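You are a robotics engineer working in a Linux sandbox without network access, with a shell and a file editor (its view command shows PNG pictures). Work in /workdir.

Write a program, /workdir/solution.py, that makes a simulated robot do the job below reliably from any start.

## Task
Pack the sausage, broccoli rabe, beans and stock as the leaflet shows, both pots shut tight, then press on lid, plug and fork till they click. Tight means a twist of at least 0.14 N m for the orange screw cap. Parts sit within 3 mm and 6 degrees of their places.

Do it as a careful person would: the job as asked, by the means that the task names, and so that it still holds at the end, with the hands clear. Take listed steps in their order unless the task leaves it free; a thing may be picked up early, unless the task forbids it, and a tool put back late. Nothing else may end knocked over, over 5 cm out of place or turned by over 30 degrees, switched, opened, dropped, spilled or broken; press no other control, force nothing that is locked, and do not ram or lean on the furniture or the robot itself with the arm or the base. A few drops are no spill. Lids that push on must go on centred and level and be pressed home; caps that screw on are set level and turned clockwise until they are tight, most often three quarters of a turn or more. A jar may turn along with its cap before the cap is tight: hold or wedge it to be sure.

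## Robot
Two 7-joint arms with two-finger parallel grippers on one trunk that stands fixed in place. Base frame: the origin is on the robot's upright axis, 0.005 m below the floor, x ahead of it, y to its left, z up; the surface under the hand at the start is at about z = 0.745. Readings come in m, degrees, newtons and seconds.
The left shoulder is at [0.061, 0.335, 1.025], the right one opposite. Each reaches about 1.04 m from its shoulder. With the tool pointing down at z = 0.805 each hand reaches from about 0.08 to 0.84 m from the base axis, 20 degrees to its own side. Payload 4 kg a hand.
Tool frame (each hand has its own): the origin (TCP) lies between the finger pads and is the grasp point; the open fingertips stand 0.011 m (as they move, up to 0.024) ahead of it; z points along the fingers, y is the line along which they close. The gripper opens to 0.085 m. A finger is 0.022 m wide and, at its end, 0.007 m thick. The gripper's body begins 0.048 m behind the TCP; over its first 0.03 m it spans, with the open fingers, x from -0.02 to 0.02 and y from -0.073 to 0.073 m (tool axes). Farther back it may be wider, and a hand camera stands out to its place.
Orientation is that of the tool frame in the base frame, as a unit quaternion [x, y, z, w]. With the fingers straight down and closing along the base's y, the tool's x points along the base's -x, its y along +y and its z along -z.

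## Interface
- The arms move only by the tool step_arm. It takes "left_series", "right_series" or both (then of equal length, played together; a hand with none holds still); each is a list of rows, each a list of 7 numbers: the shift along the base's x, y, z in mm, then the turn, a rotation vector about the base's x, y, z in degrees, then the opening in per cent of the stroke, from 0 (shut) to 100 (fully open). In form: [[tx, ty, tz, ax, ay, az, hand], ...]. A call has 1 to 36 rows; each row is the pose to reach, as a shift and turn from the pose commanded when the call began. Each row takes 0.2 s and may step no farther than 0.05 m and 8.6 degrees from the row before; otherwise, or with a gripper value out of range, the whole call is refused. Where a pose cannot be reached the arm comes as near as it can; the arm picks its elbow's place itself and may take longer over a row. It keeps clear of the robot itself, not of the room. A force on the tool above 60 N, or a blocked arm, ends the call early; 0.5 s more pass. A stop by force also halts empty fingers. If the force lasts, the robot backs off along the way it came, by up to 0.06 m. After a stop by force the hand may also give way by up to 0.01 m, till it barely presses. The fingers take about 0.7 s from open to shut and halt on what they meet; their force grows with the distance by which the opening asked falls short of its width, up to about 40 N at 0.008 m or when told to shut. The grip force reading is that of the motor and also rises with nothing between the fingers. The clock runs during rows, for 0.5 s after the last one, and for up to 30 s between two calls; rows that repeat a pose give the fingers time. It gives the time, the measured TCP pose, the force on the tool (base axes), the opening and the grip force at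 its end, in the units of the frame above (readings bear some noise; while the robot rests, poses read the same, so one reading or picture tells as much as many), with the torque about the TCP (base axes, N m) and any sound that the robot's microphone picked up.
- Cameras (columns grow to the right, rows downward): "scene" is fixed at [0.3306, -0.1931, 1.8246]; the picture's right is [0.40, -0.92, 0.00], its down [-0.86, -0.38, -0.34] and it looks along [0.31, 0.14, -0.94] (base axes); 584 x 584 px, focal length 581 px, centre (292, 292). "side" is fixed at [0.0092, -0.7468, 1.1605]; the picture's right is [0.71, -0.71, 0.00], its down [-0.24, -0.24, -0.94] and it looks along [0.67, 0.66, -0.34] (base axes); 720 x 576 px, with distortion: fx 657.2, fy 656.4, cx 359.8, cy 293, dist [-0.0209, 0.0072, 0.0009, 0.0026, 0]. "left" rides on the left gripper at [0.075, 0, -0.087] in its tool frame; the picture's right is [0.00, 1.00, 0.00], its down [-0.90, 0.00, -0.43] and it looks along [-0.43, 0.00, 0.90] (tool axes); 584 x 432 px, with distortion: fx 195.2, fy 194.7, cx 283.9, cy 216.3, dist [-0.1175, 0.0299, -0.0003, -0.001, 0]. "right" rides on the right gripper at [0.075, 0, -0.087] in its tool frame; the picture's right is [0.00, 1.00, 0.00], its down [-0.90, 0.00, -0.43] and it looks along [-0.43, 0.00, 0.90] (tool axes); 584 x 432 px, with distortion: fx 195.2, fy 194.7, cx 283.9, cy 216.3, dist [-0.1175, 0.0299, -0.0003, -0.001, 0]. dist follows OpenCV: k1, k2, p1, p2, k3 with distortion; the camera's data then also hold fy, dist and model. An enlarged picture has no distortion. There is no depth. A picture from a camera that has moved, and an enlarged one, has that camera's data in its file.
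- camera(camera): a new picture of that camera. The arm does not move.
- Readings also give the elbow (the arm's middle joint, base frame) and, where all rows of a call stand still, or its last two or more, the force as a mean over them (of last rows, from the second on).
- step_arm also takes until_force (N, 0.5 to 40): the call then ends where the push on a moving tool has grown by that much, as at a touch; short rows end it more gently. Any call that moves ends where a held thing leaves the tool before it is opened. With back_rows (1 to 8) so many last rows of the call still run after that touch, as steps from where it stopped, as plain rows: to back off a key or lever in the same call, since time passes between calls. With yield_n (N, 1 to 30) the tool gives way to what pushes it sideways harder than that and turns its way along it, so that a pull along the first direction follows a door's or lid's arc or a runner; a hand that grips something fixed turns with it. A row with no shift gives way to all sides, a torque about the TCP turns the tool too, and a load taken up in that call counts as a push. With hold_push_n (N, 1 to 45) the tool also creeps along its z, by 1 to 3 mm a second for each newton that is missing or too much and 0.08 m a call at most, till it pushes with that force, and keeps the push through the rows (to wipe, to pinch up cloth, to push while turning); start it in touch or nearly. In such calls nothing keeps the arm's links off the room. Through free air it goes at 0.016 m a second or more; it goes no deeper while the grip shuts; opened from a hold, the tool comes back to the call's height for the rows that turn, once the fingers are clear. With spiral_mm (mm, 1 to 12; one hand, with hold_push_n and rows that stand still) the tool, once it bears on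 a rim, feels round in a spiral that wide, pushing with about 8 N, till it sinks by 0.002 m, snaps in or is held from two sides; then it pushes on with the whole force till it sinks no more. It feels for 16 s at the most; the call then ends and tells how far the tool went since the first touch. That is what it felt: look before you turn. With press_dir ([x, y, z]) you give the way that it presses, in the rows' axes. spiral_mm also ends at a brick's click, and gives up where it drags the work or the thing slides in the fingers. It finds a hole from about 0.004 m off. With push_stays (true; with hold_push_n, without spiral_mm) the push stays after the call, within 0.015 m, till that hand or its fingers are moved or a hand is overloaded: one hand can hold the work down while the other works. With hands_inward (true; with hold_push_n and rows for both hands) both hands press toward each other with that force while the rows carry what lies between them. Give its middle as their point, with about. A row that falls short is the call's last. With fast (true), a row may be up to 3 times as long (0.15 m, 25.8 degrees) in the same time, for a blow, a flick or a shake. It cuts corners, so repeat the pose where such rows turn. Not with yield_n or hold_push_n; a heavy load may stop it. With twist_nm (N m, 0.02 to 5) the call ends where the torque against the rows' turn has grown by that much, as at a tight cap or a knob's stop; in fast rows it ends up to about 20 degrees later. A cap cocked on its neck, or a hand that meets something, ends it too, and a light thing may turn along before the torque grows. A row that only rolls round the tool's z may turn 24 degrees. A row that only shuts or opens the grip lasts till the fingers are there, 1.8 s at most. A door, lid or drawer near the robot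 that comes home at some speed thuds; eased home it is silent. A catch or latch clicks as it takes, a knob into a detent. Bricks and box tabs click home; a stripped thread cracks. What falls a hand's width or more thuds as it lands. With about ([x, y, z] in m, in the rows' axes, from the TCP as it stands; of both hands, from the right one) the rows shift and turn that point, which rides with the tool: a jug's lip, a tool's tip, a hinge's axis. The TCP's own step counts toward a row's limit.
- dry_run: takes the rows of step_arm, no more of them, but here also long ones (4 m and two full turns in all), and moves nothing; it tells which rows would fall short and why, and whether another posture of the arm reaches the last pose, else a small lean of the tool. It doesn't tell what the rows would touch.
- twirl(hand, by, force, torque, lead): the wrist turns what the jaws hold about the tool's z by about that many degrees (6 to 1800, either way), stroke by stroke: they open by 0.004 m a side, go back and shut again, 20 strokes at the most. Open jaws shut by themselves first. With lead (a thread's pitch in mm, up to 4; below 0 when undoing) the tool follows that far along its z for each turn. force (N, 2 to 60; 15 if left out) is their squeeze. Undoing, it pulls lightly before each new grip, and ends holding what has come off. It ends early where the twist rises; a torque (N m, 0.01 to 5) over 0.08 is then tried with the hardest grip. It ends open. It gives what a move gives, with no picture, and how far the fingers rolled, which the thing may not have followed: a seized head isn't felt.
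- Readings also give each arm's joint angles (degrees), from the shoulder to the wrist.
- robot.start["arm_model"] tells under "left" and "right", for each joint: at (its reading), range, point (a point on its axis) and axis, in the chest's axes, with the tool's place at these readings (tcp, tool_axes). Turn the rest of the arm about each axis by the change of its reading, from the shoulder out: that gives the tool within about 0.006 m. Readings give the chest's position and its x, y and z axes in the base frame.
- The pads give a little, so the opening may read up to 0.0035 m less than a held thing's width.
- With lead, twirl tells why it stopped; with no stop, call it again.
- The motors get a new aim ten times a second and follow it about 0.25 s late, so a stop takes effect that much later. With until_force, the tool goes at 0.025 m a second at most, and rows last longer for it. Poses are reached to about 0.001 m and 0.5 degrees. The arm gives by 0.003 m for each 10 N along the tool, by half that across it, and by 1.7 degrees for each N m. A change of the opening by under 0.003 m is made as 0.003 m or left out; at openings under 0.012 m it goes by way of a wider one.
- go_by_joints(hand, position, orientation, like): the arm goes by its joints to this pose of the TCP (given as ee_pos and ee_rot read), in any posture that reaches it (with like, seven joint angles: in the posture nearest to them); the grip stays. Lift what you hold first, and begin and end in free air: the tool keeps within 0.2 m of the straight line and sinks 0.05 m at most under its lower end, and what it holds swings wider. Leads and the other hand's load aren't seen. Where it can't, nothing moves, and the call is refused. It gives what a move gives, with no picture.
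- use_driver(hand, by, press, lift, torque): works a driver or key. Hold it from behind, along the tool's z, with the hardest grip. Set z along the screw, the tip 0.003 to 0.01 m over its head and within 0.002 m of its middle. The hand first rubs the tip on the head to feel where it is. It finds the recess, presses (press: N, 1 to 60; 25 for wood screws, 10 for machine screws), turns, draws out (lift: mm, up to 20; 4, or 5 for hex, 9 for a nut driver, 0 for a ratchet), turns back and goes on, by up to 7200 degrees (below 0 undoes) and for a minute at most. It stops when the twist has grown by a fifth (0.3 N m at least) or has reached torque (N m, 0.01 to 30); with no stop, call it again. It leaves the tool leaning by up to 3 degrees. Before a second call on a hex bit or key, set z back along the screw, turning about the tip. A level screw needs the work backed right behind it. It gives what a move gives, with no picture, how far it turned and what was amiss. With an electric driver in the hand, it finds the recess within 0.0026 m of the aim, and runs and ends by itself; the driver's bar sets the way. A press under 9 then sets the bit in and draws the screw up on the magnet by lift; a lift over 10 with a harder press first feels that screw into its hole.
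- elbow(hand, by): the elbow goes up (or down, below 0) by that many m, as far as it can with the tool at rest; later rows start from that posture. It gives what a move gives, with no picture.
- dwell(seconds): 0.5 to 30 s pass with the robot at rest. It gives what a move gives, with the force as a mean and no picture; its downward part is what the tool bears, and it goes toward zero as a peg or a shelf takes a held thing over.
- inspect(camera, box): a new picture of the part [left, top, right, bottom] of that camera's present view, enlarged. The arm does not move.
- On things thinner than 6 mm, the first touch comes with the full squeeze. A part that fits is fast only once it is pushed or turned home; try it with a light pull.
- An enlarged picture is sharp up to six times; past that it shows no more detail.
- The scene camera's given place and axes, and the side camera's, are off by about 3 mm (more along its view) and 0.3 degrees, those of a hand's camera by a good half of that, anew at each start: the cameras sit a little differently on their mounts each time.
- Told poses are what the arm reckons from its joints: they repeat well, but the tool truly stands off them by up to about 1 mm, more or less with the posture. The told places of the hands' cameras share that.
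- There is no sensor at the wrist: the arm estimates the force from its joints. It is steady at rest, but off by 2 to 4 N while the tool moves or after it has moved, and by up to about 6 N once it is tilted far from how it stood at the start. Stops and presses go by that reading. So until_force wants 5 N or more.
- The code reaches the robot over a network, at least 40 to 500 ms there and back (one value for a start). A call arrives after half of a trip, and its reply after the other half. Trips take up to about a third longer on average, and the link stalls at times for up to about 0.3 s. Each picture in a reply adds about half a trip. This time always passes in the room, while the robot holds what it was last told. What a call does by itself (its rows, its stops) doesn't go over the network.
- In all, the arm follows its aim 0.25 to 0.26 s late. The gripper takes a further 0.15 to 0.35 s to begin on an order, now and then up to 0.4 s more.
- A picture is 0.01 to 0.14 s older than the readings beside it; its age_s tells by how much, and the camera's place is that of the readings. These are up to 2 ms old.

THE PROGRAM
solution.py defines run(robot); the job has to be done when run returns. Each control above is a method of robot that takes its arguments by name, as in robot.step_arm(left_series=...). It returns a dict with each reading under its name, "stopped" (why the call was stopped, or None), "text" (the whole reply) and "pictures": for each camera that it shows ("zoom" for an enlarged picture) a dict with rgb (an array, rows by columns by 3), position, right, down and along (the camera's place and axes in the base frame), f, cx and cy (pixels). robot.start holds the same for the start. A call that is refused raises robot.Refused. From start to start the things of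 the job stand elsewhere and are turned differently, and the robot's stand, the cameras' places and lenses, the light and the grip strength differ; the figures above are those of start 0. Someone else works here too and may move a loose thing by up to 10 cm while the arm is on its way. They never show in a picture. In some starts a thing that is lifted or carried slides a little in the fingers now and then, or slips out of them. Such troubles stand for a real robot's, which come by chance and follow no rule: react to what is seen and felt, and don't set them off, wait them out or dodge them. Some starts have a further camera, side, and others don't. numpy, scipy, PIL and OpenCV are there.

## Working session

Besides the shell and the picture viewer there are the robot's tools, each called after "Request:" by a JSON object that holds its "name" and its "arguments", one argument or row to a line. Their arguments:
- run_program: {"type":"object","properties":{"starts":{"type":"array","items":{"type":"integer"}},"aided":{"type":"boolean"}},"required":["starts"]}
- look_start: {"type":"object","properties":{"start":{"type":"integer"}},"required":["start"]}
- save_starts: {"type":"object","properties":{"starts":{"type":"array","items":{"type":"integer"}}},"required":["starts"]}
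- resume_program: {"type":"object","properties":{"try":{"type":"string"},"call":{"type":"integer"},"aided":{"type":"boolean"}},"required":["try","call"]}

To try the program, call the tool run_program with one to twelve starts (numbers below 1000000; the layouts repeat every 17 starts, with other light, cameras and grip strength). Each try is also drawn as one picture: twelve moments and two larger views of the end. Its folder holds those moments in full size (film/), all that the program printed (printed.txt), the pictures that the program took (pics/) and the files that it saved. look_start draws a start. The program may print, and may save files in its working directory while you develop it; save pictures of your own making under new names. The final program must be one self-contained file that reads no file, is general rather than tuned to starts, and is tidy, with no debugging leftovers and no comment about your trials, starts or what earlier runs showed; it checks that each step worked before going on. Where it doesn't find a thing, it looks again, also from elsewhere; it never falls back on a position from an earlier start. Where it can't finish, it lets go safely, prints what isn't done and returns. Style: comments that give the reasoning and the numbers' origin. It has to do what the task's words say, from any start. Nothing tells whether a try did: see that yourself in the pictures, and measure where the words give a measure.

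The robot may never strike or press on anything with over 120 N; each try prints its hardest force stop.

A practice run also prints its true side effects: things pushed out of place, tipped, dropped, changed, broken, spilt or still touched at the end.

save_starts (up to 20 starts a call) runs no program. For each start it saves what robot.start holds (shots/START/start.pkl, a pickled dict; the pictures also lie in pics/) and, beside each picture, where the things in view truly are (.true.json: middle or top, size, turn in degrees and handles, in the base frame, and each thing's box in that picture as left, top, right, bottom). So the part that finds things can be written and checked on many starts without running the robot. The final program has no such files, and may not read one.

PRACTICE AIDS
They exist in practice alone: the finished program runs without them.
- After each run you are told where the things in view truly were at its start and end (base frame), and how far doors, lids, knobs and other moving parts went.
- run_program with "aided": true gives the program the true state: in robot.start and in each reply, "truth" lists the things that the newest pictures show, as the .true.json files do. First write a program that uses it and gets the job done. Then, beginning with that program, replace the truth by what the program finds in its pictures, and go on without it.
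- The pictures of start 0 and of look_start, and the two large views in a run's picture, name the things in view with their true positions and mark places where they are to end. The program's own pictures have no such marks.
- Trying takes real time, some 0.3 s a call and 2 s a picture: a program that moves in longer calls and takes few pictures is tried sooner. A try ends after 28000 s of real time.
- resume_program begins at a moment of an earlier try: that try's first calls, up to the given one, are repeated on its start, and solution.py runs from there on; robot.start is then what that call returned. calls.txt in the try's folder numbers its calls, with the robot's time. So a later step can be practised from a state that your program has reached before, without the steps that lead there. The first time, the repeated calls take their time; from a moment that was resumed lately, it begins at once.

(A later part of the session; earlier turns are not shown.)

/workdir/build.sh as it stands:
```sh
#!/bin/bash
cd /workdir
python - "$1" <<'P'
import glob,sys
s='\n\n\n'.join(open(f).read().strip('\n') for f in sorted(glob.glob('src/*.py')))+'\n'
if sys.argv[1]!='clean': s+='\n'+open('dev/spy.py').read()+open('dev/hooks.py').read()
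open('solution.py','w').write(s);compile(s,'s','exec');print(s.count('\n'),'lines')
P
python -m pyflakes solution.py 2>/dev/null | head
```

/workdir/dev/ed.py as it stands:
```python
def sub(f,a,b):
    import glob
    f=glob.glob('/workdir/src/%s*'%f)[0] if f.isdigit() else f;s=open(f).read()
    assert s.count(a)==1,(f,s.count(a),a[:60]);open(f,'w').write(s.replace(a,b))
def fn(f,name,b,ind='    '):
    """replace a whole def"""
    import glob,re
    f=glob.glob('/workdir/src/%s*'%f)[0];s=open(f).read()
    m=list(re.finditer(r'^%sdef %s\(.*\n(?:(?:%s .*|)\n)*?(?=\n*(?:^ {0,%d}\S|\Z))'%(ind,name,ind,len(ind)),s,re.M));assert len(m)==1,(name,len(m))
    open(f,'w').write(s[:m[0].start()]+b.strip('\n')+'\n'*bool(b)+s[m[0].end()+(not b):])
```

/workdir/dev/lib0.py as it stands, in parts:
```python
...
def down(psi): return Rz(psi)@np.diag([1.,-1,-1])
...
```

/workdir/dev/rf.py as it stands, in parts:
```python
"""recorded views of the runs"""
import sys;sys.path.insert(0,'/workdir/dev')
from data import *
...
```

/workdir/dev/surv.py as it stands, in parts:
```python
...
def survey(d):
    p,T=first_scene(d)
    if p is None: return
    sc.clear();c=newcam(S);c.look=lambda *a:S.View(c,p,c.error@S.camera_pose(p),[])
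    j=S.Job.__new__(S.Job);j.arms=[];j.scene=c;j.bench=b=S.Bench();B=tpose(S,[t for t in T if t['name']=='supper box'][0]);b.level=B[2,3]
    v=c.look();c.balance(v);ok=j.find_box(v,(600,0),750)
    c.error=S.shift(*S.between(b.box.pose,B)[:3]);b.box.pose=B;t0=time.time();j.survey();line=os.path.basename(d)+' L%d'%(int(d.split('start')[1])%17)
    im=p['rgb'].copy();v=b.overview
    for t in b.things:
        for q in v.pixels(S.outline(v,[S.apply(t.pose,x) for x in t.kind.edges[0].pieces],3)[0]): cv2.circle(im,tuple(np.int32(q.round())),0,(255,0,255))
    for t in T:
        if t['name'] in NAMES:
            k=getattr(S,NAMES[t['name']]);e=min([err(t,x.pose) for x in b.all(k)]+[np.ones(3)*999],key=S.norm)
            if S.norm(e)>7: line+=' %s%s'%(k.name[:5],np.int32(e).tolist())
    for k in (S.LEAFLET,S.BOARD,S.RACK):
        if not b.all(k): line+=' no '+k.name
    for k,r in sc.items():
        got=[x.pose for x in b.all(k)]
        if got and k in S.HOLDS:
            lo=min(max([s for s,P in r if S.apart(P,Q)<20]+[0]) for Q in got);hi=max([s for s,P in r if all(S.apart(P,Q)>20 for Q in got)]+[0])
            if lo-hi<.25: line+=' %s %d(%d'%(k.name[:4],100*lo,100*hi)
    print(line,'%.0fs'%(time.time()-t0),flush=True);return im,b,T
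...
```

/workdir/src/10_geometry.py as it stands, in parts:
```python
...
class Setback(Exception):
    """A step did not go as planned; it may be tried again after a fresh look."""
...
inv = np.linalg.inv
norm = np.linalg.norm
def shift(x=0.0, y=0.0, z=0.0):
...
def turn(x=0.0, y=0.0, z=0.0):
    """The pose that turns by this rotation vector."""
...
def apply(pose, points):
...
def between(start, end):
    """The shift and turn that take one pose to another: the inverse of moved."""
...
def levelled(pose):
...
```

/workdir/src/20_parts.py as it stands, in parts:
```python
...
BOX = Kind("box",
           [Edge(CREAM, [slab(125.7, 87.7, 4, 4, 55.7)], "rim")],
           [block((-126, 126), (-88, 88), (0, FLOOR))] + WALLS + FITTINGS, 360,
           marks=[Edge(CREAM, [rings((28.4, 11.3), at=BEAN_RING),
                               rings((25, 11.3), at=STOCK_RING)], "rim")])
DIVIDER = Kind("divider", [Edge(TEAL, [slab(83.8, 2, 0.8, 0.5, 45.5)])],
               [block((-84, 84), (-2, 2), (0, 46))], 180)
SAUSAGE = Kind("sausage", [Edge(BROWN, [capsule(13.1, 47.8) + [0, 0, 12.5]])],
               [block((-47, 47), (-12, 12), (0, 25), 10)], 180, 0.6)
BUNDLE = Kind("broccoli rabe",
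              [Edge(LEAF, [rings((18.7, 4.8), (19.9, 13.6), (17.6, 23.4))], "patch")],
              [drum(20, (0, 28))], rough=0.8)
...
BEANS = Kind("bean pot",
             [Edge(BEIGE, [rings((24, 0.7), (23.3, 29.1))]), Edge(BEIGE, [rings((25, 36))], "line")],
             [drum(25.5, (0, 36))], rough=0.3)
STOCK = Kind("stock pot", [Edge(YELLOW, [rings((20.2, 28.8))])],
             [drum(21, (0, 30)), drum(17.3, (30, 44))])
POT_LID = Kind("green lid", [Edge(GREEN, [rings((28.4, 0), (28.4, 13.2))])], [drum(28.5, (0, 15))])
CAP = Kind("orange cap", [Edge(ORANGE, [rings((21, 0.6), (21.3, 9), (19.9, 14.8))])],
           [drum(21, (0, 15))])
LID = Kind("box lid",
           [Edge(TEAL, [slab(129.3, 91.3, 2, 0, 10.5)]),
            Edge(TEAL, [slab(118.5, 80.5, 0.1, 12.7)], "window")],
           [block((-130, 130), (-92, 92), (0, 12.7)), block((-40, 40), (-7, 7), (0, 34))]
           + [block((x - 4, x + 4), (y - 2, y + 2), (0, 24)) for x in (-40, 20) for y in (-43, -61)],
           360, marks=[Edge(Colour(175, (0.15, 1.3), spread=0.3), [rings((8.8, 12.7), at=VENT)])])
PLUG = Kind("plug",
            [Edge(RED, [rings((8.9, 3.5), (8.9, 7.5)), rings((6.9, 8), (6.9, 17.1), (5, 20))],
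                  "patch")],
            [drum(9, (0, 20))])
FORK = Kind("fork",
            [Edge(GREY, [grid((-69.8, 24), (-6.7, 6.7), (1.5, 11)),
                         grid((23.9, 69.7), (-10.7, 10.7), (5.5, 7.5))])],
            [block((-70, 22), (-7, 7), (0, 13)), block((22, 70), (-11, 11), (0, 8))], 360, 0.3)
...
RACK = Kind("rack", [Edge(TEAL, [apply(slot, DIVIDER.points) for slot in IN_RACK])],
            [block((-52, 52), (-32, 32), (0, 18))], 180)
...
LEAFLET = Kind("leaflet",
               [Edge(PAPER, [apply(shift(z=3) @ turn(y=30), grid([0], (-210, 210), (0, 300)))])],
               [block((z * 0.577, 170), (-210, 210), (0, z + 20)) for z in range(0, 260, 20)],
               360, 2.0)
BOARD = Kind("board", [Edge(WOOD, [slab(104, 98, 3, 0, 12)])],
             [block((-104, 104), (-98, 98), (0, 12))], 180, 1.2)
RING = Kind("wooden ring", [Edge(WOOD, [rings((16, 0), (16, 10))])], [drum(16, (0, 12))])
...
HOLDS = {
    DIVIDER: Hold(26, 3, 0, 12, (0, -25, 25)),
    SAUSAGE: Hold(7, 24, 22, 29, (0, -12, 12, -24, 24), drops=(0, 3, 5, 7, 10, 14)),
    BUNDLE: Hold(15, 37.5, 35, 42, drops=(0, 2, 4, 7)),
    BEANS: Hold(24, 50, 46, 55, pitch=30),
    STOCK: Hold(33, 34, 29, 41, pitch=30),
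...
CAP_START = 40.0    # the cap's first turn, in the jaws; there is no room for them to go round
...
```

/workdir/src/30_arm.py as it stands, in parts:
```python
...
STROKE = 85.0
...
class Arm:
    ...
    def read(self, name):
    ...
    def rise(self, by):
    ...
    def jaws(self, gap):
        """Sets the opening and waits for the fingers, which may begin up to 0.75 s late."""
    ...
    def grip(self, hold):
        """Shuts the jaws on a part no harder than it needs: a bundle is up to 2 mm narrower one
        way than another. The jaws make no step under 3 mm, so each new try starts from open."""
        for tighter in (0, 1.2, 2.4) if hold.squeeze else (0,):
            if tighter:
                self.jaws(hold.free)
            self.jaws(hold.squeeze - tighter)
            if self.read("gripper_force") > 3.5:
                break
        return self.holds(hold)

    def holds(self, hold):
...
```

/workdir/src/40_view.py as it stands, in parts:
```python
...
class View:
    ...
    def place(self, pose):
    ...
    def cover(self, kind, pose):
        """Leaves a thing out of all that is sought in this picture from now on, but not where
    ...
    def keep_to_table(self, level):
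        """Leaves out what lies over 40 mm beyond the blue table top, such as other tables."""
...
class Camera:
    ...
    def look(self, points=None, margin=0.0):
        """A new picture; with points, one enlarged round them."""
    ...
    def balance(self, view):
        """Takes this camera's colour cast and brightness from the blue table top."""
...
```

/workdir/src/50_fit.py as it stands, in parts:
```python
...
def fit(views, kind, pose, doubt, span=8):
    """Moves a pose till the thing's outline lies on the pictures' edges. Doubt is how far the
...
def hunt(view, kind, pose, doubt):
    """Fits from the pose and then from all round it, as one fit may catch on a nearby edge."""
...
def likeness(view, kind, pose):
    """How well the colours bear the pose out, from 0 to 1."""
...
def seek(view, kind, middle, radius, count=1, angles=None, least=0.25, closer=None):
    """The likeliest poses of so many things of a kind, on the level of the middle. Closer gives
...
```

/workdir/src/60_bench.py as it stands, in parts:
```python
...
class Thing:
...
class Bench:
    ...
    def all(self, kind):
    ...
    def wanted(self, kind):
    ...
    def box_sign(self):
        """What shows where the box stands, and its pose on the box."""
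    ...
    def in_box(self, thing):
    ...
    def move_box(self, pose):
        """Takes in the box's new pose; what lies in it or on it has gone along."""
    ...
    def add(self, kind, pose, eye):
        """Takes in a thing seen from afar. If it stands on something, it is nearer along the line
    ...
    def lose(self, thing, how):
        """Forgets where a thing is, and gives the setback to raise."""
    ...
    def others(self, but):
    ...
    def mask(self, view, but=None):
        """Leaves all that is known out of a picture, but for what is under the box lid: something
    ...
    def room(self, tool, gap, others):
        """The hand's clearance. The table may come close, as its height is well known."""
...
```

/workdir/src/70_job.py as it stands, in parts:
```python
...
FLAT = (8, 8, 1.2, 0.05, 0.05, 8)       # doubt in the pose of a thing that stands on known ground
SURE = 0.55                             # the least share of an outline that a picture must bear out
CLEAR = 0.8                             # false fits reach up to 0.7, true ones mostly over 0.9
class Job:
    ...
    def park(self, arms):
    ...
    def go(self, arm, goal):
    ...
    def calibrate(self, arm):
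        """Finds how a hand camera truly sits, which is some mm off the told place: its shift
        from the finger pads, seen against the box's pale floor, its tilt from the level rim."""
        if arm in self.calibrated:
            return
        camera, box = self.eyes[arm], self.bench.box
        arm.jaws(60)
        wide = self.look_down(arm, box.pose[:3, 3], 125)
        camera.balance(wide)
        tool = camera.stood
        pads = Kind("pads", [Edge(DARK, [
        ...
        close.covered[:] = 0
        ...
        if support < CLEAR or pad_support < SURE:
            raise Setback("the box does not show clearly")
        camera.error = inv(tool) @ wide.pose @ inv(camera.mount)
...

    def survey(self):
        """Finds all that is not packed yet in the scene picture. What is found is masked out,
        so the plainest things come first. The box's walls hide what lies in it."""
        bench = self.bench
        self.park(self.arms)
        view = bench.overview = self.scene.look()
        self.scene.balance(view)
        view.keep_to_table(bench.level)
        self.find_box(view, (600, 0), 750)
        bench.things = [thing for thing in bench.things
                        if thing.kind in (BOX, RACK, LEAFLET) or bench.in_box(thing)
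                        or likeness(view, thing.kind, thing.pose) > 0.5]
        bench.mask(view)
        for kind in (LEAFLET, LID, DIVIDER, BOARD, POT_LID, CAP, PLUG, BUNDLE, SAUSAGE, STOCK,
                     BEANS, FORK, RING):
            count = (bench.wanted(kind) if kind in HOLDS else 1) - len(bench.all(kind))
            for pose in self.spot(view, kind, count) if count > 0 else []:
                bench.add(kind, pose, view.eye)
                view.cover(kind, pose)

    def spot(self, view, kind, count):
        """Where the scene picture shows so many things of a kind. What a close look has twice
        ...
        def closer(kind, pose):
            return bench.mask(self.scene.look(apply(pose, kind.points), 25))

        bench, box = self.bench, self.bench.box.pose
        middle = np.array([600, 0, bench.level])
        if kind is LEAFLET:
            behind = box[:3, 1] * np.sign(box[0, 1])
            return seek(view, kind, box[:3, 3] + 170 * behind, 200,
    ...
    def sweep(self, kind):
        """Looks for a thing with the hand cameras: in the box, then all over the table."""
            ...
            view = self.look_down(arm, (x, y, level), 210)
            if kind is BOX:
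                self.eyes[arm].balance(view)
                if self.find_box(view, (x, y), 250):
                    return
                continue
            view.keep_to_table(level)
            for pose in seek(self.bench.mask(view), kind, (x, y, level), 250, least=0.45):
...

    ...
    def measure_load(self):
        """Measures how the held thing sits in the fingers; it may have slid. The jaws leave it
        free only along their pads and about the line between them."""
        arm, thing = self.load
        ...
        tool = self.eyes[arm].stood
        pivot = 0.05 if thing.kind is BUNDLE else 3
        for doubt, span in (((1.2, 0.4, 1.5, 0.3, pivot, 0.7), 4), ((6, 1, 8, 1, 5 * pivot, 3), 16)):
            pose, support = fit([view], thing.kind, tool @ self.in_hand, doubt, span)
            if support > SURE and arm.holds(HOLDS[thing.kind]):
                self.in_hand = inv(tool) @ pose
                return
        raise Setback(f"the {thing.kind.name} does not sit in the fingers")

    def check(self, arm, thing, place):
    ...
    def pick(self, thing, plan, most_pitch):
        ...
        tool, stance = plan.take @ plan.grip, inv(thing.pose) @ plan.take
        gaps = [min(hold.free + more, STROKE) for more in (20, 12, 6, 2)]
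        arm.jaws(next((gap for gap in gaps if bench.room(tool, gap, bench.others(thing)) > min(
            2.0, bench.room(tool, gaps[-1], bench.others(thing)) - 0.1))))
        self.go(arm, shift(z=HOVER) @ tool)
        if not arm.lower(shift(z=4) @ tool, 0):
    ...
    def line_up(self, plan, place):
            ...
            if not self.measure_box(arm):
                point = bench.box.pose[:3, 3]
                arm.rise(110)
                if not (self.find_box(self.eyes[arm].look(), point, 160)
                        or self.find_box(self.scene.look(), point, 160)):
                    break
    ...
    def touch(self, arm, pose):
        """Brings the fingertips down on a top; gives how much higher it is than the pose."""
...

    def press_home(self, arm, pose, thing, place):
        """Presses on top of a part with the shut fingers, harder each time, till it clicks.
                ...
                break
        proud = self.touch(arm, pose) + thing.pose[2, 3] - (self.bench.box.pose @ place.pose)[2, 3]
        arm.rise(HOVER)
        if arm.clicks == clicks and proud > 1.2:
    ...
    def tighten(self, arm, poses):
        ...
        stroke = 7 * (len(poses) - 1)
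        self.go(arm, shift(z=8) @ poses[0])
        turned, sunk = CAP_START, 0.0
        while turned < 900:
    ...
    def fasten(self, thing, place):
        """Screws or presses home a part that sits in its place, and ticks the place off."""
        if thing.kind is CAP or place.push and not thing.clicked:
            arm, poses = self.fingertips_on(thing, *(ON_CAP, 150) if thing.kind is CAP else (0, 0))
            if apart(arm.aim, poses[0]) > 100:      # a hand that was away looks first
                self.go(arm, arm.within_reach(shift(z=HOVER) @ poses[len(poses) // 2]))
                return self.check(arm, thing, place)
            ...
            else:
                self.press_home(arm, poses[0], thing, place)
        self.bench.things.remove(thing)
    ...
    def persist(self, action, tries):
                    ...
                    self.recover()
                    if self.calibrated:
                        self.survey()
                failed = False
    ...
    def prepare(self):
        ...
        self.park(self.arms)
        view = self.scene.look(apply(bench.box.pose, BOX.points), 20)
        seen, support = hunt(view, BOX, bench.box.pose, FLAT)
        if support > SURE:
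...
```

```bash
cd /workdir && cat > /tmp/e.py <<'EOF'
import sys;sys.path.insert(0,'/workdir/dev')
from ed import *
sub('30','''if self.read("gripper_force") > 3.5:''','''if self.read("gripper_force") > 4.6:''')
fn('70','survey','''
    def survey(self):
        """Finds all that is not packed yet in the scene picture. What is found is masked out,
        so the plainest things come first. The box's walls hide what lies in it."""
        bench = self.bench
        view = bench.overview = self.overlook()
        self.find_box(view, self.enlarge)
        bench.things = [thing for thing in bench.things
                        if thing.kind in (BOX, RACK, LEAFLET) or bench.in_box(thing)
                        or likeness(view, thing.kind, thing.pose) > 0.5]
        bench.mask(view)
        for kind in (LEAFLET, LID, DIVIDER, BOARD, POT_LID, CAP, PLUG, BUNDLE, SAUSAGE, STOCK,
                     BEANS, FORK, RING):
            count = (bench.wanted(kind) if kind in HOLDS else 1) - len(bench.all(kind))
            for pose in self.spot(view, kind, count) if count > 0 else []:
                bench.add(kind, pose, view.eye)
                view.cover(kind, pose)
''')
sub('70','''    def survey(self):''','''    def overlook(self):
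        """The scene picture with the arms out of the way."""
        self.park(self.arms)
        view = self.scene.look()
        self.scene.balance(view)
        view.keep_to_table(self.bench.level)
        return view

    def enlarge(self, kind, pose):
        return self.scene.look(apply(pose, kind.points), 25)

    def survey(self):''')
sub('70','''            return bench.mask(self.scene.look(apply(pose, kind.points), 25))

        bench, box = self.bench, self.bench.box.pose
        middle = np.array([600, 0, bench.level])
        if kind is LEAFLET:
''','''            return bench.mask(self.enlarge(kind, pose))

        bench = self.bench
        middle = np.array([600, 0, bench.level])
        if kind is LEAFLET:
            box = bench.box.pose
''')
fn('70','find_box','''
    def find_box(self, view, closer=None):
        """Seeks the box anew, as far as someone may have moved it; once it is shut, its lid.
        It keeps its sense of which end is which, as the contents hide the marks."""
        box = self.bench.box
        kind, on_box = self.bench.box_sign()
        for pose in seek(view, kind, (box.pose @ on_box)[:3, 3], 140, least=0.45, closer=closer):
            pose = pose @ inv(on_box) @ turn(z=0 if pose[:3, 0] @ box.pose[:3, 0] > 0 else 180)
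            if norm(between(box.pose, pose) * [1, 1, 0, 0, 0, 2]) > 10:
                self.bench.move_box(pose)
            return True
        return False
''')
sub('70','''            if kind is BOX:
                self.eyes[arm].balance(view)
                if self.find_box(view, (x, y), 250):
                    return
                continue
''','''            if arm not in self.calibrated:
                self.eyes[arm].balance(view)
''')
sub('70','''                point = bench.box.pose[:3, 3]
                arm.rise(110)
                if not (self.find_box(self.eyes[arm].look(), point, 160)
                        or self.find_box(self.scene.look(), point, 160)):''','''                arm.rise(110)
                if not (self.find_box(self.eyes[arm].look()) or self.find_box(self.scene.look())):''')
sub('70','''        self.park(self.arms)
        view = self.scene.look()
        self.scene.balance(view)
        if not self.find_box(view, (600, 0), 750):
            self.sweep(BOX)
''','''        bench.things = [Thing(BOX, pose) for pose in self.spot(self.overlook(), BOX, 1)]
        if not bench.things:
            self.sweep(BOX)
''')
sub('70','''        view = self.scene.look(apply(bench.box.pose, BOX.points), 20)
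        seen, support = hunt(view, BOX, bench.box.pose, FLAT)''','''        seen, support = hunt(self.enlarge(BOX, bench.box.pose), BOX, bench.box.pose, FLAT)''')
sub('70','''raise Setback("the box does not show clearly")''','''raise self.bench.lose(box, "does not show clearly")''')
sub('70','''                    if self.calibrated:
''','''                    if self.bench.overview:
''')
sub('70','''        gaps = [min(hold.free + more, STROKE) for more in (20, 12, 6, 2)]
        arm.jaws(next((gap for gap in gaps if bench.room(tool, gap, bench.others(thing)) > min(
            2.0, bench.room(tool, gaps[-1], bench.others(thing)) - 0.1))))
''','''        arm.jaws(max((min(hold.free + more, STROKE) for more in (20, 12, 8, 4)),
                     key=lambda gap: min(bench.room(tool, gap, bench.others(thing)), 2)))
''')
sub('70','''        pivot = 0.05 if thing.kind is BUNDLE else 3
        for doubt, span in (((1.2, 0.4, 1.5, 0.3, pivot, 0.7), 4), ((6, 1, 8, 1, 5 * pivot, 3), 16)):
            pose, support = fit([view], thing.kind, tool @ self.in_hand, doubt, span)
            if support > SURE and arm.holds(HOLDS[thing.kind]):
                self.in_hand = inv(tool) @ pose
                return
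        raise Setback(f"the {thing.kind.name} does not sit in the fingers")
''','''        pivot = 0.05 if thing.kind is BUNDLE else 1.2
        pose, support = fit([view], thing.kind, tool @ self.in_hand, (1, 0.4, 3, 0.3, pivot, 0.7), 8)
        if support < CLEAR:
            wider = fit([view], thing.kind, tool @ self.in_hand, (4, 1, 8, 1, 6 * pivot, 3), 16)
            if wider[1] > support + 0.25:
                pose, support = wider
        if support < 0.3 or not arm.holds(HOLDS[thing.kind]):
            raise Setback(f"the {thing.kind.name} does not sit in the fingers")
        self.in_hand = inv(tool) @ pose
''')
sub('70','''it may have slid. The jaws leave it
        free only along their pads and about the line between them."""''','''it may have slid, most likely
        straight down. The jaws leave it free only along their pads and about the line between
        them. As they vouch that it is there, a faint outline will do."""''')
sub('70','''        if thing.kind is CAP or place.push and not thing.clicked:
''','''        if thing.kind is CAP or place.push and not thing.clicked:
            thing.pose = levelled(thing.pose)
            thing.pose[2, 3] = (self.bench.box.pose @ place.pose)[2, 3]     # touch tells the rest
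''')
sub('70',"        proud = self.touch(arm, pose) + thing.pose[2, 3] - (self.bench.box.pose @ place.pose)[2, 3]\n","        proud = self.touch(arm, pose)\n")
sub('70',"def press_home(self, arm, pose, thing, place):","def press_home(self, arm, pose, thing):")
sub('70',"self.press_home(arm, poses[0], thing, place)","self.press_home(arm, poses[0], thing)")
sub('70',"self.go(arm, shift(z=8) @ poses[0])","self.go(arm, shift(z=11) @ poses[0])")
sub('70',"turned, sunk = CAP_START, 0.0","turned, sunk = CAP_START, 3.0")
EOF
python /tmp/e.py; sed -i 's/\bsunk\b/proud/g' src/70_job.py; cat dev/loads.py; cd dev; OMP_NUM_THREADS=1 python loads.py 023 | tail -20
```

```text
from rf import *
for d in sorted(glob.glob('/workdir/runs/'+sys.argv[1]+'*')):
    R=Run(d);seen=set();last=None
    for r in R.F:
        if r['tag']=='pick': last=None
        if r['tag']=='measure_load' and r['n'] not in seen and r['n'] in R.E and last is None:
            seen.add(r['n']);last=1;e=R.E[r['n']][1];v=types.SimpleNamespace(e=e);t=truth(v,K[r['kind']],r['guess'])
            if not t: continue
            T,g=tool(S,e,e['args']['camera']);f=[x for x in R.F if x['n']==r['n']];a=-T[:3,:3].T@err(t,r['guess']);b=-T[:3,:3].T@err(t,f[-1]['pose'])
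            if 2.5<S.norm(a)<20 or S.norm(a)<20 and (S.norm(b)>2.5 or f[0]['sup']<.7): print(R.name[1:],r['n'],r['kind'][:5],'true-guess',a,'true-fit',b,'tilt %d/%d/%d'%(S.tilt(r['guess']),S.tilt(f[-1]['pose']),t['tilt']),[round(float(x['sup']),2) for x in f])
23_start3 678 plug true-guess [-1.2 -0.7  0.9] true-fit [-5.8 -0.7  6.6] tilt 0/0/0 [0.47, 1.0]
23_start3 775 plug true-guess [ 0.2 -0.3  1.4] true-fit [-5.1 -0.3  6.7] tilt 0/0/0 [0.46, 1.0]
23_start3 871 plug true-guess [-2.7 -0.7  2.4] true-fit [-3.6 -0.8  3.3] tilt 0/1/2 [1.0]
23_start3 968 plug true-guess [-1.9 -1.1  1.7] true-fit [-3.  -1.1  2.4] tilt 0/0/0 [1.0]
23_start3 1065 plug true-guess [-2.2 -0.1  2.5] true-fit [-3.4 -0.1  3.2] tilt 0/1/0 [1.0]
23_start5 260 stock true-guess [-0.   0.3  1. ] true-fit [-1.9  0.3  1.7] tilt 0/3/0 [0.72]
23_start5 328 green true-guess [-0.6  0.1  1.6] true-fit [-0.8  0.1  1.4] tilt 0/0/0 [0.66]
23_start5 433 plug true-guess [-0.8 -0.1  1.3] true-fit [-5.6  0.1  7.2] tilt 0/0/0 [0.46, 1.0]
23_start5 529 plug true-guess [0.6 0.8 2.5] true-fit [-4.6  0.8  7.9] tilt 0/0/0 [0.46, 1.0]
23_start5 660 plug true-guess [-0.5  0.2  1.5] true-fit [-5.6  0.3  7.7] tilt 0/1/0 [0.47, 1.0]
23_start5 759 plug true-guess [-0.1  0.1  2.8] true-fit [-5.7  0.2  8.4] tilt 0/0/1 [0.47, 1.0]
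23_start5 858 plug true-guess [0.2 0.2 1.8] true-fit [-4.8  0.3  7.9] tilt 0/1/0 [0.47, 1.0]
23_start5 957 plug true-guess [0.1 0.1 2.6] true-fit [-5.1  0.2  8.5] tilt 0/0/0 [0.47, 1.0]
23_start7 57 divid true-guess [-0.5 -0.9  5.3] true-fit [-0.3 -0.9  4.7] tilt 0/0/0 [1.0]
23_start7 412 plug true-guess [ 0.  -0.3  0.4] true-fit [-5.5 -0.4  6.4] tilt 0/0/0 [0.46, 1.0]
23_start7 511 plug true-guess [-0.3 -0.7  3. ] true-fit [-5.5 -0.7  6.6] tilt 0/0/0 [0.5, 1.0]
23_start7 610 plug true-guess [-1.  -0.2  1.4] true-fit [-1.9 -0.2  1.9] tilt 0/0/0 [1.0]
23_start7 709 plug true-guess [-0.1 -0.1  1.4] true-fit [-5.3 -0.1  6.3] tilt 0/0/0 [0.49, 1.0]
23_start7 808 plug true-guess [-0.6 -0.2  0.8] true-fit [-5.2 -0.2  6.5] tilt 0/0/0 [0.46, 1.0]
23_start7 907 plug true-guess [ 0.8 -0.3  0.7] true-fit [-4.4 -0.4  6.8] tilt 0/0/0 [0.46, 1.0]
```

```bash
cd /workdir && ./build.sh dev && cd dev && sed -i 's/v=c.look();c.balance(v);ok=j.find_box(v,(600,0),750)/b.things=[S.Thing(S.BOX,P) for P in j.spot(j.overlook(),S.BOX,1)]/' surv.py && OMP_NUM_THREADS=1 timeout 500 python surv.py 023
```

```text
2007 lines
023_start7 L7 bean 46(24 7s
023_start5 L5 saus 69(45 7s
023_start4 L4 brocc[4, 0, -8] fork[-8, -2, 0] 7s
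023_start3 L3 sausa[-80, 61, 0] saus 39(38 7s
023_start2 L2 7s
023_start1 L1 7s
```

Request:
{"name": "run_program", "arguments": {
  "starts": [1,3,4,7,10,11,13,14],
  "aided": true
}}

```text
start 1: the program ran to its end; ended at 891 s after 506 calls; force stops 0; side effects: none; picture: runs/024_start1/film.png
truly, at the start (base frame, m): supper box middle [0.746, 0.083, 0.759], turned -91.0 degrees; divider middle [0.537, 0.128, 0.759], turned -2.0 degrees; divider middle [0.577, 0.127, 0.759], turned -2.0 degrees; browned sausage middle [0.654, -0.27, 0.755], turned -96.0 degrees; broccoli rabe bundle middle [0.596, -0.172, 0.749], turned 77.0 degrees; browned sausage middle [0.564, -0.273, 0.743], turned -178.0 degrees; broccoli rabe bundle middle [0.72, -0.081, 0.75], turned -173.0 degrees; browned sausage middle [0.851, -0.291, 0.743], turned -107.0 degrees; broccoli rabe bundle middle [0.716, -0.158, 0.757], turned 133.0 degrees; white bean pot middle [0.502, -0.001, 0.749], turned -179.0 degrees; chicken stock pot middle [0.562, -0.085, 0.753], turned -176.0 degrees; green pot lid middle [0.557, -0.204, 0.738], turned 174.0 degrees; orange screw cap middle [0.5, -0.13, 0.738], turned -91.0 degrees; box lid middle [0.695, 0.334, 0.748], turned -2.0 degrees; vent plug middle [0.47, 0.277, 0.739], turned -117.0 degrees; travel fork middle [0.502, 0.394, 0.737], turned -87.0 degrees
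truly, at the end (base frame, m): supper box middle [0.745, 0.082, 0.759], turned -91.0 degrees; divider middle [0.746, 0.097, 0.758], turned 89.0 degrees; divider middle [0.744, 0.029, 0.758], turned 89.0 degrees; browned sausage middle [0.693, 0.153, 0.747], turned -91.0 degrees; broccoli rabe bundle middle [0.691, 0.064, 0.749], turned 85.0 degrees; browned sausage middle [0.746, 0.151, 0.747], turned 88.0 degrees; broccoli rabe bundle middle [0.798, 0.063, 0.749], turned 168.0 degrees; browned sausage middle [0.802, 0.15, 0.748], turned -91.0 degrees; broccoli rabe bundle middle [0.745, 0.064, 0.749], turned 177.0 degrees; white bean pot middle [0.783, -0.007, 0.753], turned 161.0 degrees; chicken stock pot middle [0.7, -0.006, 0.757], turned 148.0 degrees; green pot lid middle [0.783, -0.007, 0.768], turned -146.0 degrees; orange screw cap middle [0.7, -0.006, 0.776], turned 140.0 degrees; box lid middle [0.745, 0.082, 0.796], turned -91.0 degrees; vent plug middle [0.47, 0.277, 0.739], turned -117.0 degrees; travel fork middle [0.502, 0.394, 0.737], turned -87.0 degrees
Not done: plug, fork

start 3: the program ran to its end; ended at 274 s after 209 calls; force stops 0; side effects: none; picture: runs/024_start3/film.png
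truly, at the start (base frame, m): supper box middle [0.607, 0.002, 0.773], turned -94.0 degrees; divider middle [0.419, 0.044, 0.773], turned -9.0 degrees; divider middle [0.459, 0.038, 0.773], turned -9.0 degrees; browned sausage middle [0.405, -0.342, 0.758], turned 127.0 degrees; broccoli rabe bundle middle [0.406, -0.199, 0.763], turned 54.0 degrees; browned sausage middle [0.545, -0.193, 0.77], turned 150.0 degrees; broccoli rabe bundle middle [0.707, -0.29, 0.759], turned -146.0 degrees; browned sausage middle [0.627, -0.255, 0.77], turned -90.0 degrees; broccoli rabe bundle middle [0.485, -0.291, 0.771], turned -90.0 degrees; white bean pot middle [0.35, -0.102, 0.763], turned 7.0 degrees; chicken stock pot middle [0.458, -0.101, 0.767], turned 158.0 degrees; green pot lid middle [0.361, -0.183, 0.753], turned -110.0 degrees; orange screw cap middle [0.391, -0.382, 0.753], turned -115.0 degrees; box lid middle [0.557, 0.281, 0.762], turned 89.0 degrees; vent plug middle [0.38, 0.38, 0.755], turned 131.0 degrees; travel fork middle [0.387, 0.281, 0.752], turned 80.0 degrees
truly, at the end (base frame, m): supper box middle [0.607, 0.002, 0.773], turned -94.0 degrees; divider middle [0.378, 0.034, 0.747], turned 162.0 degrees; divider middle [0.459, 0.038, 0.773], turned -7.0 degrees; browned sausage middle [0.405, -0.342, 0.758], turned 127.0 degrees; broccoli rabe bundle middle [0.406, -0.199, 0.763], turned 54.0 degrees; browned sausage middle [0.545, -0.193, 0.77], turned 150.0 degrees; broccoli rabe bundle middle [0.707, -0.29, 0.759], turned -146.0 degrees; browned sausage middle [0.627, -0.255, 0.77], turned -90.0 degrees; broccoli rabe bundle middle [0.485, -0.291, 0.771], turned -90.0 degrees; white bean pot middle [0.35, -0.102, 0.763], turned 7.0 degrees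; chicken stock pot middle [0.458, -0.101, 0.767], turned 158.0 degrees; green pot lid middle [0.361, -0.183, 0.753], turned -110.0 degrees; orange screw cap middle [0.391, -0.382, 0.753], turned -115.0 degrees; box lid middle [0.557, 0.281, 0.762], turned 89.0 degrees; vent plug middle [0.38, 0.38, 0.755], turned 131.0 degrees; travel fork middle [0.387, 0.281, 0.752], turned 80.0 degrees
Not done: divider, divider, sausage, sausage, sausage, broccoli rabe, broccoli rabe, broccoli rabe, bean pot, stock pot, green lid, orange cap, box lid, plug, fork

start 4: the program ran to its end; ended at 592 s after 281 calls; force stops 0; side effects: none; picture: runs/024_start4/film.png
truly, at the start (base frame, m): supper box middle [0.741, 0.306, 0.77], turned 104.0 degrees; divider middle [0.503, 0.309, 0.77], turned 9.0 degrees; divider middle [0.543, 0.315, 0.77], turned 9.0 degrees; browned sausage middle [0.667, 0.077, 0.766], turned 162.0 degrees; broccoli rabe bundle middle [0.943, -0.012, 0.756], turned 117.0 degrees; browned sausage middle [0.54, 0.004, 0.754], turned 79.0 degrees; broccoli rabe bundle middle [0.877, -0.041, 0.768], turned 26.0 degrees; browned sausage middle [0.775, 0.164, 0.754], turned -161.0 degrees; broccoli rabe bundle middle [0.629, -0.017, 0.756], turned -84.0 degrees; white bean pot middle [0.62, 0.174, 0.76], turned 39.0 degrees; chicken stock pot middle [0.575, -0.132, 0.764], turned -92.0 degrees; green pot lid middle [0.65, -0.106, 0.749], turned 108.0 degrees; orange screw cap middle [0.539, 0.176, 0.749], turned 45.0 degrees; box lid middle [0.62, 0.592, 0.759], turned 105.0 degrees; vent plug middle [0.396, 0.574, 0.751], turned 136.0 degrees; travel fork middle [0.443, 0.505, 0.748], turned 15.0 degrees
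truly, at the end (base frame, m): supper box middle [0.708, 0.332, 0.77], turned 104.0 degrees; divider middle [0.696, 0.383, 0.769], turned 104.0 degrees; divider middle [0.713, 0.318, 0.769], turned 104.0 degrees; browned sausage middle [0.725, 0.264, 0.758], turned 104.0 degrees; broccoli rabe bundle middle [0.943, -0.012, 0.756], turned 117.0 degrees; browned sausage middle [0.672, 0.251, 0.758], turned 104.0 degrees; broccoli rabe bundle middle [0.877, -0.041, 0.768], turned 26.0 degrees; browned sausage middle [0.775, 0.164, 0.754], turned -161.0 degrees; broccoli rabe bundle middle [0.629, -0.017, 0.756], turned -84.0 degrees; white bean pot middle [0.62, 0.174, 0.76], turned 39.0 degrees; chicken stock pot middle [0.575, -0.132, 0.764], turned -92.0 degrees; green pot lid middle [0.65, -0.106, 0.749], turned 108.0 degrees; orange screw cap middle [0.539, 0.176, 0.749], turned 45.0 degrees; box lid middle [0.62, 0.592, 0.759], turned 105.0 degrees; vent plug middle [0.396, 0.574, 0.751], turned 136.0 degrees; travel fork middle [0.443, 0.505, 0.748], turned 15.0 degrees
Not done: sausage, broccoli rabe, broccoli rabe, broccoli rabe, bean pot, stock pot, green lid, orange cap, box lid, plug, fork

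start 7: the program ran to its end; ended at 845 s after 516 calls; force stops 0; side effects: none; picture: runs/024_start7/film.png
truly, at the start (base frame, m): supper box middle [0.664, 0.083, 0.768], turned -96.0 degrees; divider middle [0.471, 0.076, 0.768], turned 9.0 degrees; divider middle [0.511, 0.082, 0.768], turned 9.0 degrees; browned sausage middle [0.552, -0.162, 0.765], turned 79.0 degrees; broccoli rabe bundle middle [0.657, -0.23, 0.766], turned 72.0 degrees; browned sausage middle [0.64, -0.13, 0.765], turned -163.0 degrees; broccoli rabe bundle middle [0.367, -0.281, 0.754], turned 30.0 degrees; browned sausage middle [0.723, -0.223, 0.765], turned 82.0 degrees; broccoli rabe bundle middle [0.789, -0.261, 0.754], turned 177.0 degrees; white bean pot middle [0.472, -0.07, 0.758], turned 2.0 degrees; chicken stock pot middle [0.391, -0.157, 0.762], turned -109.0 degrees; green pot lid middle [0.472, -0.162, 0.748], turned -96.0 degrees; orange screw cap middle [0.393, -0.324, 0.748], turned -138.0 degrees; box lid middle [0.658, 0.323, 0.757], turned -6.0 degrees; vent plug middle [0.404, 0.013, 0.75], turned 159.0 degrees; travel fork middle [0.566, 0.466, 0.747], turned 1.0 degrees
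truly, at the end (base frame, m): supper box middle [0.662, 0.082, 0.768], turned -96.0 degrees; divider middle [0.663, 0.097, 0.767], turned 84.0 degrees; divider middle [0.656, 0.029, 0.767], turned 84.0 degrees; browned sausage middle [0.669, 0.151, 0.757], turned 84.0 degrees; broccoli rabe bundle middle [0.605, 0.069, 0.758], turned 94.0 degrees; browned sausage middle [0.616, 0.157, 0.757], turned -96.0 degrees; broccoli rabe bundle middle [0.66, 0.062, 0.758], turned 39.0 degrees; browned sausage middle [0.724, 0.146, 0.757], turned 84.0 degrees; broccoli rabe bundle middle [0.714, 0.058, 0.758], turned -144.0 degrees; white bean pot middle [0.692, -0.011, 0.762], turned 28.0 degrees; chicken stock pot middle [0.61, -0.002, 0.766], turned -149.0 degrees; green pot lid middle [0.692, -0.011, 0.778], turned -61.0 degrees; orange screw cap middle [0.61, -0.002, 0.785], turned -180.0 degrees; box lid middle [0.662, 0.082, 0.805], turned -96.0 degrees; vent plug middle [0.713, 0.147, 0.807], turned 180.0 degrees; travel fork middle [0.609, 0.077, 0.807], turned -96.0 degrees

start 10: the program ran to its end; ended at 767 s after 447 calls; force stops 0; side effects: none; picture: runs/024_start10/film.png
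truly, at the start (base frame, m): supper box middle [0.772, 0.005, 0.77], turned 86.0 degrees; divider middle [0.568, 0.111, 0.77], turned -23.0 degrees; divider middle [0.604, 0.096, 0.77], turned -23.0 degrees; browned sausage middle [0.477, -0.151, 0.755], turned -122.0 degrees; broccoli rabe bundle middle [0.618, -0.28, 0.768], turned 156.0 degrees; browned sausage middle [0.695, -0.229, 0.767], turned -105.0 degrees; broccoli rabe bundle middle [0.727, -0.331, 0.768], turned 43.0 degrees; browned sausage middle [0.788, -0.247, 0.767], turned 71.0 degrees; broccoli rabe bundle middle [0.746, -0.403, 0.761], turned 69.0 degrees; white bean pot middle [0.577, -0.063, 0.76], turned -153.0 degrees; chicken stock pot middle [0.458, -0.258, 0.764], turned 64.0 degrees; green pot lid middle [0.5, -0.018, 0.75], turned 68.0 degrees; orange screw cap middle [0.549, -0.233, 0.75], turned -102.0 degrees; box lid middle [0.87, 0.272, 0.759], turned -14.0 degrees; vent plug middle [0.495, 0.07, 0.752], turned -127.0 degrees; travel fork middle [0.663, 0.333, 0.749], turned 147.0 degrees
truly, at the end (base frame, m): supper box middle [0.75, -0.007, 0.77], turned 108.0 degrees; divider middle [0.735, 0.043, 0.769], turned 108.0 degrees; divider middle [0.755, -0.021, 0.769], turned -72.0 degrees; browned sausage middle [0.72, -0.089, 0.759], turned -72.0 degrees; broccoli rabe bundle middle [0.693, -0.005, 0.76], turned -140.0 degrees; browned sausage middle [0.773, -0.073, 0.759], turned -72.0 degrees; broccoli rabe bundle middle [0.744, 0.011, 0.76], turned 121.0 degrees; browned sausage middle [0.824, -0.057, 0.759], turned -72.0 degrees; broccoli rabe bundle middle [0.796, 0.027, 0.76], turned 110.0 degrees; white bean pot middle [0.685, 0.065, 0.764], turned -164.0 degrees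; chicken stock pot middle [0.762, 0.091, 0.768], turned 12.0 degrees; green pot lid middle [0.685, 0.065, 0.78], turned 71.0 degrees; orange screw cap middle [0.762, 0.091, 0.787], turned 117.0 degrees; box lid middle [0.87, 0.272, 0.759], turned -14.0 degrees; vent plug middle [0.495, 0.07, 0.752], turned -127.0 degrees; travel fork middle [0.663, 0.333, 0.749], turned 147.0 degrees
Not done: box lid, plug, fork

start 11: the program ran to its end; ended at 887 s after 476 calls; force stops 0; side effects: none; picture: runs/024_start11/film.png
truly, at the start (base frame, m): supper box middle [0.677, 0.146, 0.773], turned -80.0 degrees; divider middle [0.479, 0.139, 0.773], turned -9.0 degrees; divider middle [0.518, 0.133, 0.773], turned -9.0 degrees; browned sausage middle [0.698, -0.083, 0.769], turned -96.0 degrees; broccoli rabe bundle middle [0.593, -0.247, 0.759], turned -152.0 degrees; browned sausage middle [0.556, -0.097, 0.757], turned -148.0 degrees; broccoli rabe bundle middle [0.677, -0.18, 0.771], turned -66.0 degrees; browned sausage middle [0.878, -0.149, 0.757], turned 74.0 degrees; broccoli rabe bundle middle [0.505, -0.256, 0.759], turned 100.0 degrees; white bean pot middle [0.512, -0.03, 0.763], turned 20.0 degrees; chicken stock pot middle [0.461, -0.121, 0.767], turned 124.0 degrees; green pot lid middle [0.547, -0.158, 0.752], turned -82.0 degrees; orange screw cap middle [0.554, -0.236, 0.752], turned -81.0 degrees; box lid middle [0.616, 0.438, 0.762], turned -70.0 degrees; vent plug middle [0.424, 0.078, 0.754], turned -34.0 degrees; travel fork middle [0.411, 0.437, 0.751], turned -84.0 degrees
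truly, at the end (base frame, m): supper box middle [0.677, 0.146, 0.773], turned -80.0 degrees; divider middle [0.675, 0.161, 0.772], turned 100.0 degrees; divider middle [0.687, 0.094, 0.772], turned 100.0 degrees; browned sausage middle [0.612, 0.205, 0.761], turned -80.0 degrees; broccoli rabe bundle middle [0.735, 0.137, 0.763], turned -97.0 degrees; browned sausage middle [0.666, 0.215, 0.761], turned 100.0 degrees; broccoli rabe bundle middle [0.628, 0.119, 0.763], turned -8.0 degrees; browned sausage middle [0.719, 0.224, 0.761], turned -80.0 degrees; broccoli rabe bundle middle [0.681, 0.127, 0.763], turned 66.0 degrees; white bean pot middle [0.733, 0.065, 0.767], turned 14.0 degrees; chicken stock pot middle [0.652, 0.051, 0.771], turned 81.0 degrees; green pot lid middle [0.733, 0.065, 0.782], turned -83.0 degrees; orange screw cap middle [0.652, 0.051, 0.79], turned -125.0 degrees; box lid middle [0.677, 0.146, 0.81], turned -80.0 degrees; vent plug middle [0.709, 0.223, 0.811], turned -14.0 degrees; travel fork middle [0.628, 0.127, 0.811], turned -80.0 degrees

start 13: the program ran to its end; ended at 1435 s after 719 calls; force stops 0; side effects: none; picture: runs/024_start13/film.png
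truly, at the start (base frame, m): supper box middle [0.725, 0.134, 0.76], turned -79.0 degrees; divider middle [0.538, 0.122, 0.76], turned 13.0 degrees; divider middle [0.577, 0.131, 0.76], turned 13.0 degrees; browned sausage middle [0.643, -0.294, 0.751], turned 29.0 degrees; broccoli rabe bundle middle [0.547, -0.314, 0.746], turned -139.0 degrees; browned sausage middle [0.807, -0.281, 0.751], turned 113.0 degrees; broccoli rabe bundle middle [0.81, -0.192, 0.758], turned 102.0 degrees; browned sausage middle [0.622, -0.093, 0.754], turned -142.0 degrees; broccoli rabe bundle middle [0.898, -0.124, 0.746], turned -57.0 degrees; white bean pot middle [0.502, -0.012, 0.75], turned 51.0 degrees; chicken stock pot middle [0.525, -0.101, 0.754], turned 72.0 degrees; green pot lid middle [0.553, -0.196, 0.739], turned -161.0 degrees; orange screw cap middle [0.584, -0.005, 0.739], turned 14.0 degrees; box lid middle [0.637, 0.356, 0.749], turned 11.0 degrees; vent plug middle [0.454, 0.418, 0.742], turned 30.0 degrees; travel fork middle [0.553, 0.499, 0.738], turned -157.0 degrees
truly, at the end (base frame, m): supper box middle [0.726, 0.133, 0.76], turned -79.0 degrees; divider middle [0.724, 0.148, 0.759], turned 101.0 degrees; divider middle [0.737, 0.081, 0.759], turned 101.0 degrees; browned sausage middle [0.66, 0.191, 0.748], turned 101.0 degrees; broccoli rabe bundle middle [0.733, 0.113, 0.75], turned -141.0 degrees; browned sausage middle [0.766, 0.212, 0.748], turned -79.0 degrees; broccoli rabe bundle middle [0.782, 0.126, 0.75], turned 156.0 degrees; browned sausage middle [0.713, 0.201, 0.748], turned 101.0 degrees; broccoli rabe bundle middle [0.679, 0.103, 0.75], turned -9.0 degrees; white bean pot middle [0.502, -0.012, 0.75], turned 51.0 degrees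; chicken stock pot middle [0.525, -0.101, 0.754], turned 72.0 degrees; green pot lid middle [0.553, -0.196, 0.739], turned -161.0 degrees; orange screw cap middle [0.584, -0.005, 0.739], turned 14.0 degrees; box lid middle [0.637, 0.356, 0.749], turned 11.0 degrees; vent plug middle [0.454, 0.418, 0.742], turned 30.0 degrees; travel fork middle [0.553, 0.499, 0.738], turned -157.0 degrees
Not done: broccoli rabe, bean pot, stock pot, green lid, orange cap, box lid, plug, fork

start 14: the program ran to its end; ended at 631 s after 374 calls; force stops 0; side effects: none; picture: runs/024_start14/film.png
truly, at the start (base frame, m): supper box middle [0.741, -0.133, 0.767], turned -115.0 degrees; divider middle [0.563, -0.035, 0.767], turned -13.0 degrees; divider middle [0.602, -0.044, 0.767], turned -13.0 degrees; browned sausage middle [0.784, -0.409, 0.76], turned -14.0 degrees; broccoli rabe bundle middle [0.517, -0.426, 0.753], turned -146.0 degrees; browned sausage middle [0.515, -0.332, 0.752], turned 124.0 degrees; broccoli rabe bundle middle [0.413, -0.46, 0.753], turned 112.0 degrees; browned sausage middle [0.669, -0.49, 0.764], turned 18.0 degrees; broccoli rabe bundle middle [0.792, -0.539, 0.753], turned -44.0 degrees; white bean pot middle [0.544, -0.208, 0.757], turned -17.0 degrees; chicken stock pot middle [0.489, -0.137, 0.761], turned 166.0 degrees; green pot lid middle [0.496, -0.379, 0.747], turned -103.0 degrees; orange screw cap middle [0.413, -0.414, 0.747], turned -57.0 degrees; box lid middle [0.783, 0.149, 0.756], turned -10.0 degrees; vent plug middle [0.516, -0.014, 0.749], turned -17.0 degrees; travel fork middle [0.626, 0.277, 0.746], turned -118.0 degrees
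truly, at the end (base frame, m): supper box middle [0.741, -0.133, 0.767], turned -115.0 degrees; divider middle [0.718, -0.181, 0.766], turned -115.0 degrees; divider middle [0.747, -0.12, 0.766], turned -115.0 degrees; browned sausage middle [0.82, -0.093, 0.756], turned 65.0 degrees; broccoli rabe bundle middle [0.684, -0.127, 0.757], turned -83.0 degrees; browned sausage middle [0.771, -0.07, 0.756], turned -115.0 degrees; broccoli rabe bundle middle [0.733, -0.15, 0.757], turned -169.0 degrees; browned sausage middle [0.722, -0.046, 0.756], turned 65.0 degrees; broccoli rabe bundle middle [0.783, -0.174, 0.757], turned -10.0 degrees; white bean pot middle [0.739, -0.231, 0.761], turned 1.0 degrees; chicken stock pot middle [0.664, -0.196, 0.765], turned 102.0 degrees; green pot lid middle [0.739, -0.231, 0.777], turned -49.0 degrees; orange screw cap middle [0.664, -0.196, 0.784], turned -117.0 degrees; box lid middle [0.783, 0.149, 0.756], turned -10.0 degrees; vent plug middle [0.516, -0.014, 0.749], turned -17.0 degrees; travel fork middle [0.626, 0.277, 0.746], turned -118.0 degrees
Not done: box lid, plug, fork
```

```bash
cd /workdir/dev; python sum.py 024 | sed 's/ div\/[lr][0-9]*=0\.[0-4]//g; s/ sau\/[lr][0-9]*=0\.[0-5]//g; s/ bro\/[lr][0-9]*=0\.[0-5]//g' | cut -c1-900
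```

```text
1 (L1) sau/l13=0.6 sau/r15 > bro/r7 (340 left the)=0.1 bro/r9 > bro/r19 > bro/l11 (527 left the)=0.3 sto/r3=0.2 bea/l7 [612 bean pot has been moved] bea/l7=0.1 ora/l4=0.2=0.2 T gre/r7=0.4 p* box/l7*=0.2 [870 no grip gets plug to its place]+ [882 Not done: plug, fork] [882 JUDGE 16 plu for]
3 (L3) div/r1 (97 left the) [97 right arm was stopped: stopped in row 11 (right hand): held ] div/r1 [118 divider is not where it was seen] div/r1 [136 divider is not where it was seen] div/r1 [155 divider is not where it was seen] div/r1 [173 divider is not where it was seen] div/r1 [192 divider is not where it was seen] div/r1 [211 divider is not where it was seen] div/r1 [228 divider is not where it was seen] div/r1 [246 divider is not where it was seen] div/r1 [264 divider is not where it was seen] [274 Not done: divider, divider, sausage, sausage, sausage, brocc] [274 JUDGE 16 div div sau bro sau bro sau bro bea sto gre ora box plu for]
4 (L4) SLIDE sau/l22 [267 something is in way of fingers at sausage] sau/l20 [299 something is in way of fingers at sausage] sau/l22 [330 something is in way of fingers at sausage] sau/l20 [362 something is in way of fingers at sausage] sau/l22 [393 something is in way of fingers at sausage] sau/l20 [424 something is in way of fingers at sausage] sau/l22 [456 something is in way of fingers at sausage] sau/l20 [487 something is in way of fingers at sausage] sau/l22 [518 something is in way of fingers at sausage] sau/l20 [550 something is in way of fingers at sausage] sau/l20 [581 something is in way of fingers at sausage] [592 Not done: sausage, broccoli rabe, broccoli rabe, broccoli ra] [592 JUDGE 16 bro bro sau bro bea sto gre ora box plu for]
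7 (L7) div/l2=0.5 div/l2=0.5 sau/r9 [200 sausage has been moved] bro/r2=0.8 sto/r1 (448 left the) [448 right arm was stopped: stopped in row 4 (right hand): held t] sto/r1=0.4 bea/r2=0.0 ora/r2=0.1 T gre/r2=0.2 p* box/l2 (687 left the) [687 left arm was stopped: stopped in row 5 (left hand): held thi] box/l2=0.1 p p* plu/l2*=0.3 for/l2=0.2 p* [845 JUDGE 16]
10 (L10) SLIDE sau/r33 > bro/r22 > bro/l13 (524 left the)=0.2 bea/l3=0.1 sto/l5=0.1 gre/l2=0.5 p* ora/l5=0.2 T [755 no grip gets box lid to its place]+ [764 Not done: box lid, plug, fork] [764 JUDGE 16 box plu for]
11 (L11) sau/r25 > bro/r10=0.7 bro/r9 > sto/l1=0.2 bea/l4=0.2 ora/r3=0.1 T gre/l4=0.2 p* box/l3*=0.1 plu/l1*=0.4 for/l3*=0.2 [887 JUDGE 16]
13 (L13) sau/r13 > sau/r20 > sau/l7 (391 left the) [391 left arm was stopped: stopped in row 7 (left hand): held thi] bro/l7=0.8 bro/r16=0.7 bro/r15 > (576 left the) [576 right arm was stopped: stopped in row 21 (right hand): held ] bro/l2=1.1 bro/l12 [628 broccoli rabe is not where it was seen] bro/l10 [648 broccoli rabe is not where it was seen] SWEEP [749 broccoli rabe is nowhere to be seen] SWEEP [846 broccoli rabe is nowhere to be seen] SWEEP [943 broccoli rabe is nowhere to be seen] SWEEP [1042 broccoli rabe is nowhere to be seen] SWEEP [1138 broccoli rabe is nowhere to be seen] SWEEP [1235 broccoli rabe is nowhere to be seen] SWEEP [1332 broccoli rabe is nowhere to be seen] SWEEP [1429 broccoli rabe is nowhere to be seen] [1435 Not done: broccoli rabe, bean pot, stock pot, green lid, ora] [1435 JUDGE 16 brocc[2.2, 3.0, -0.0] y0 t0 brocc[1.6, 2.1, -0.0] y0 t0 bea sto gre ora box pl
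14 (L14) sto/r1=0.1 bea/r2=0.2 ora/r1=0.3 T gre/r2 [552 green lid has been moved] gre/r2=0.5 p* [613 no grip gets box lid to its place]+ [622 Not done: box lid, plug, fork] [622 JUDGE 16 box plu for]
```

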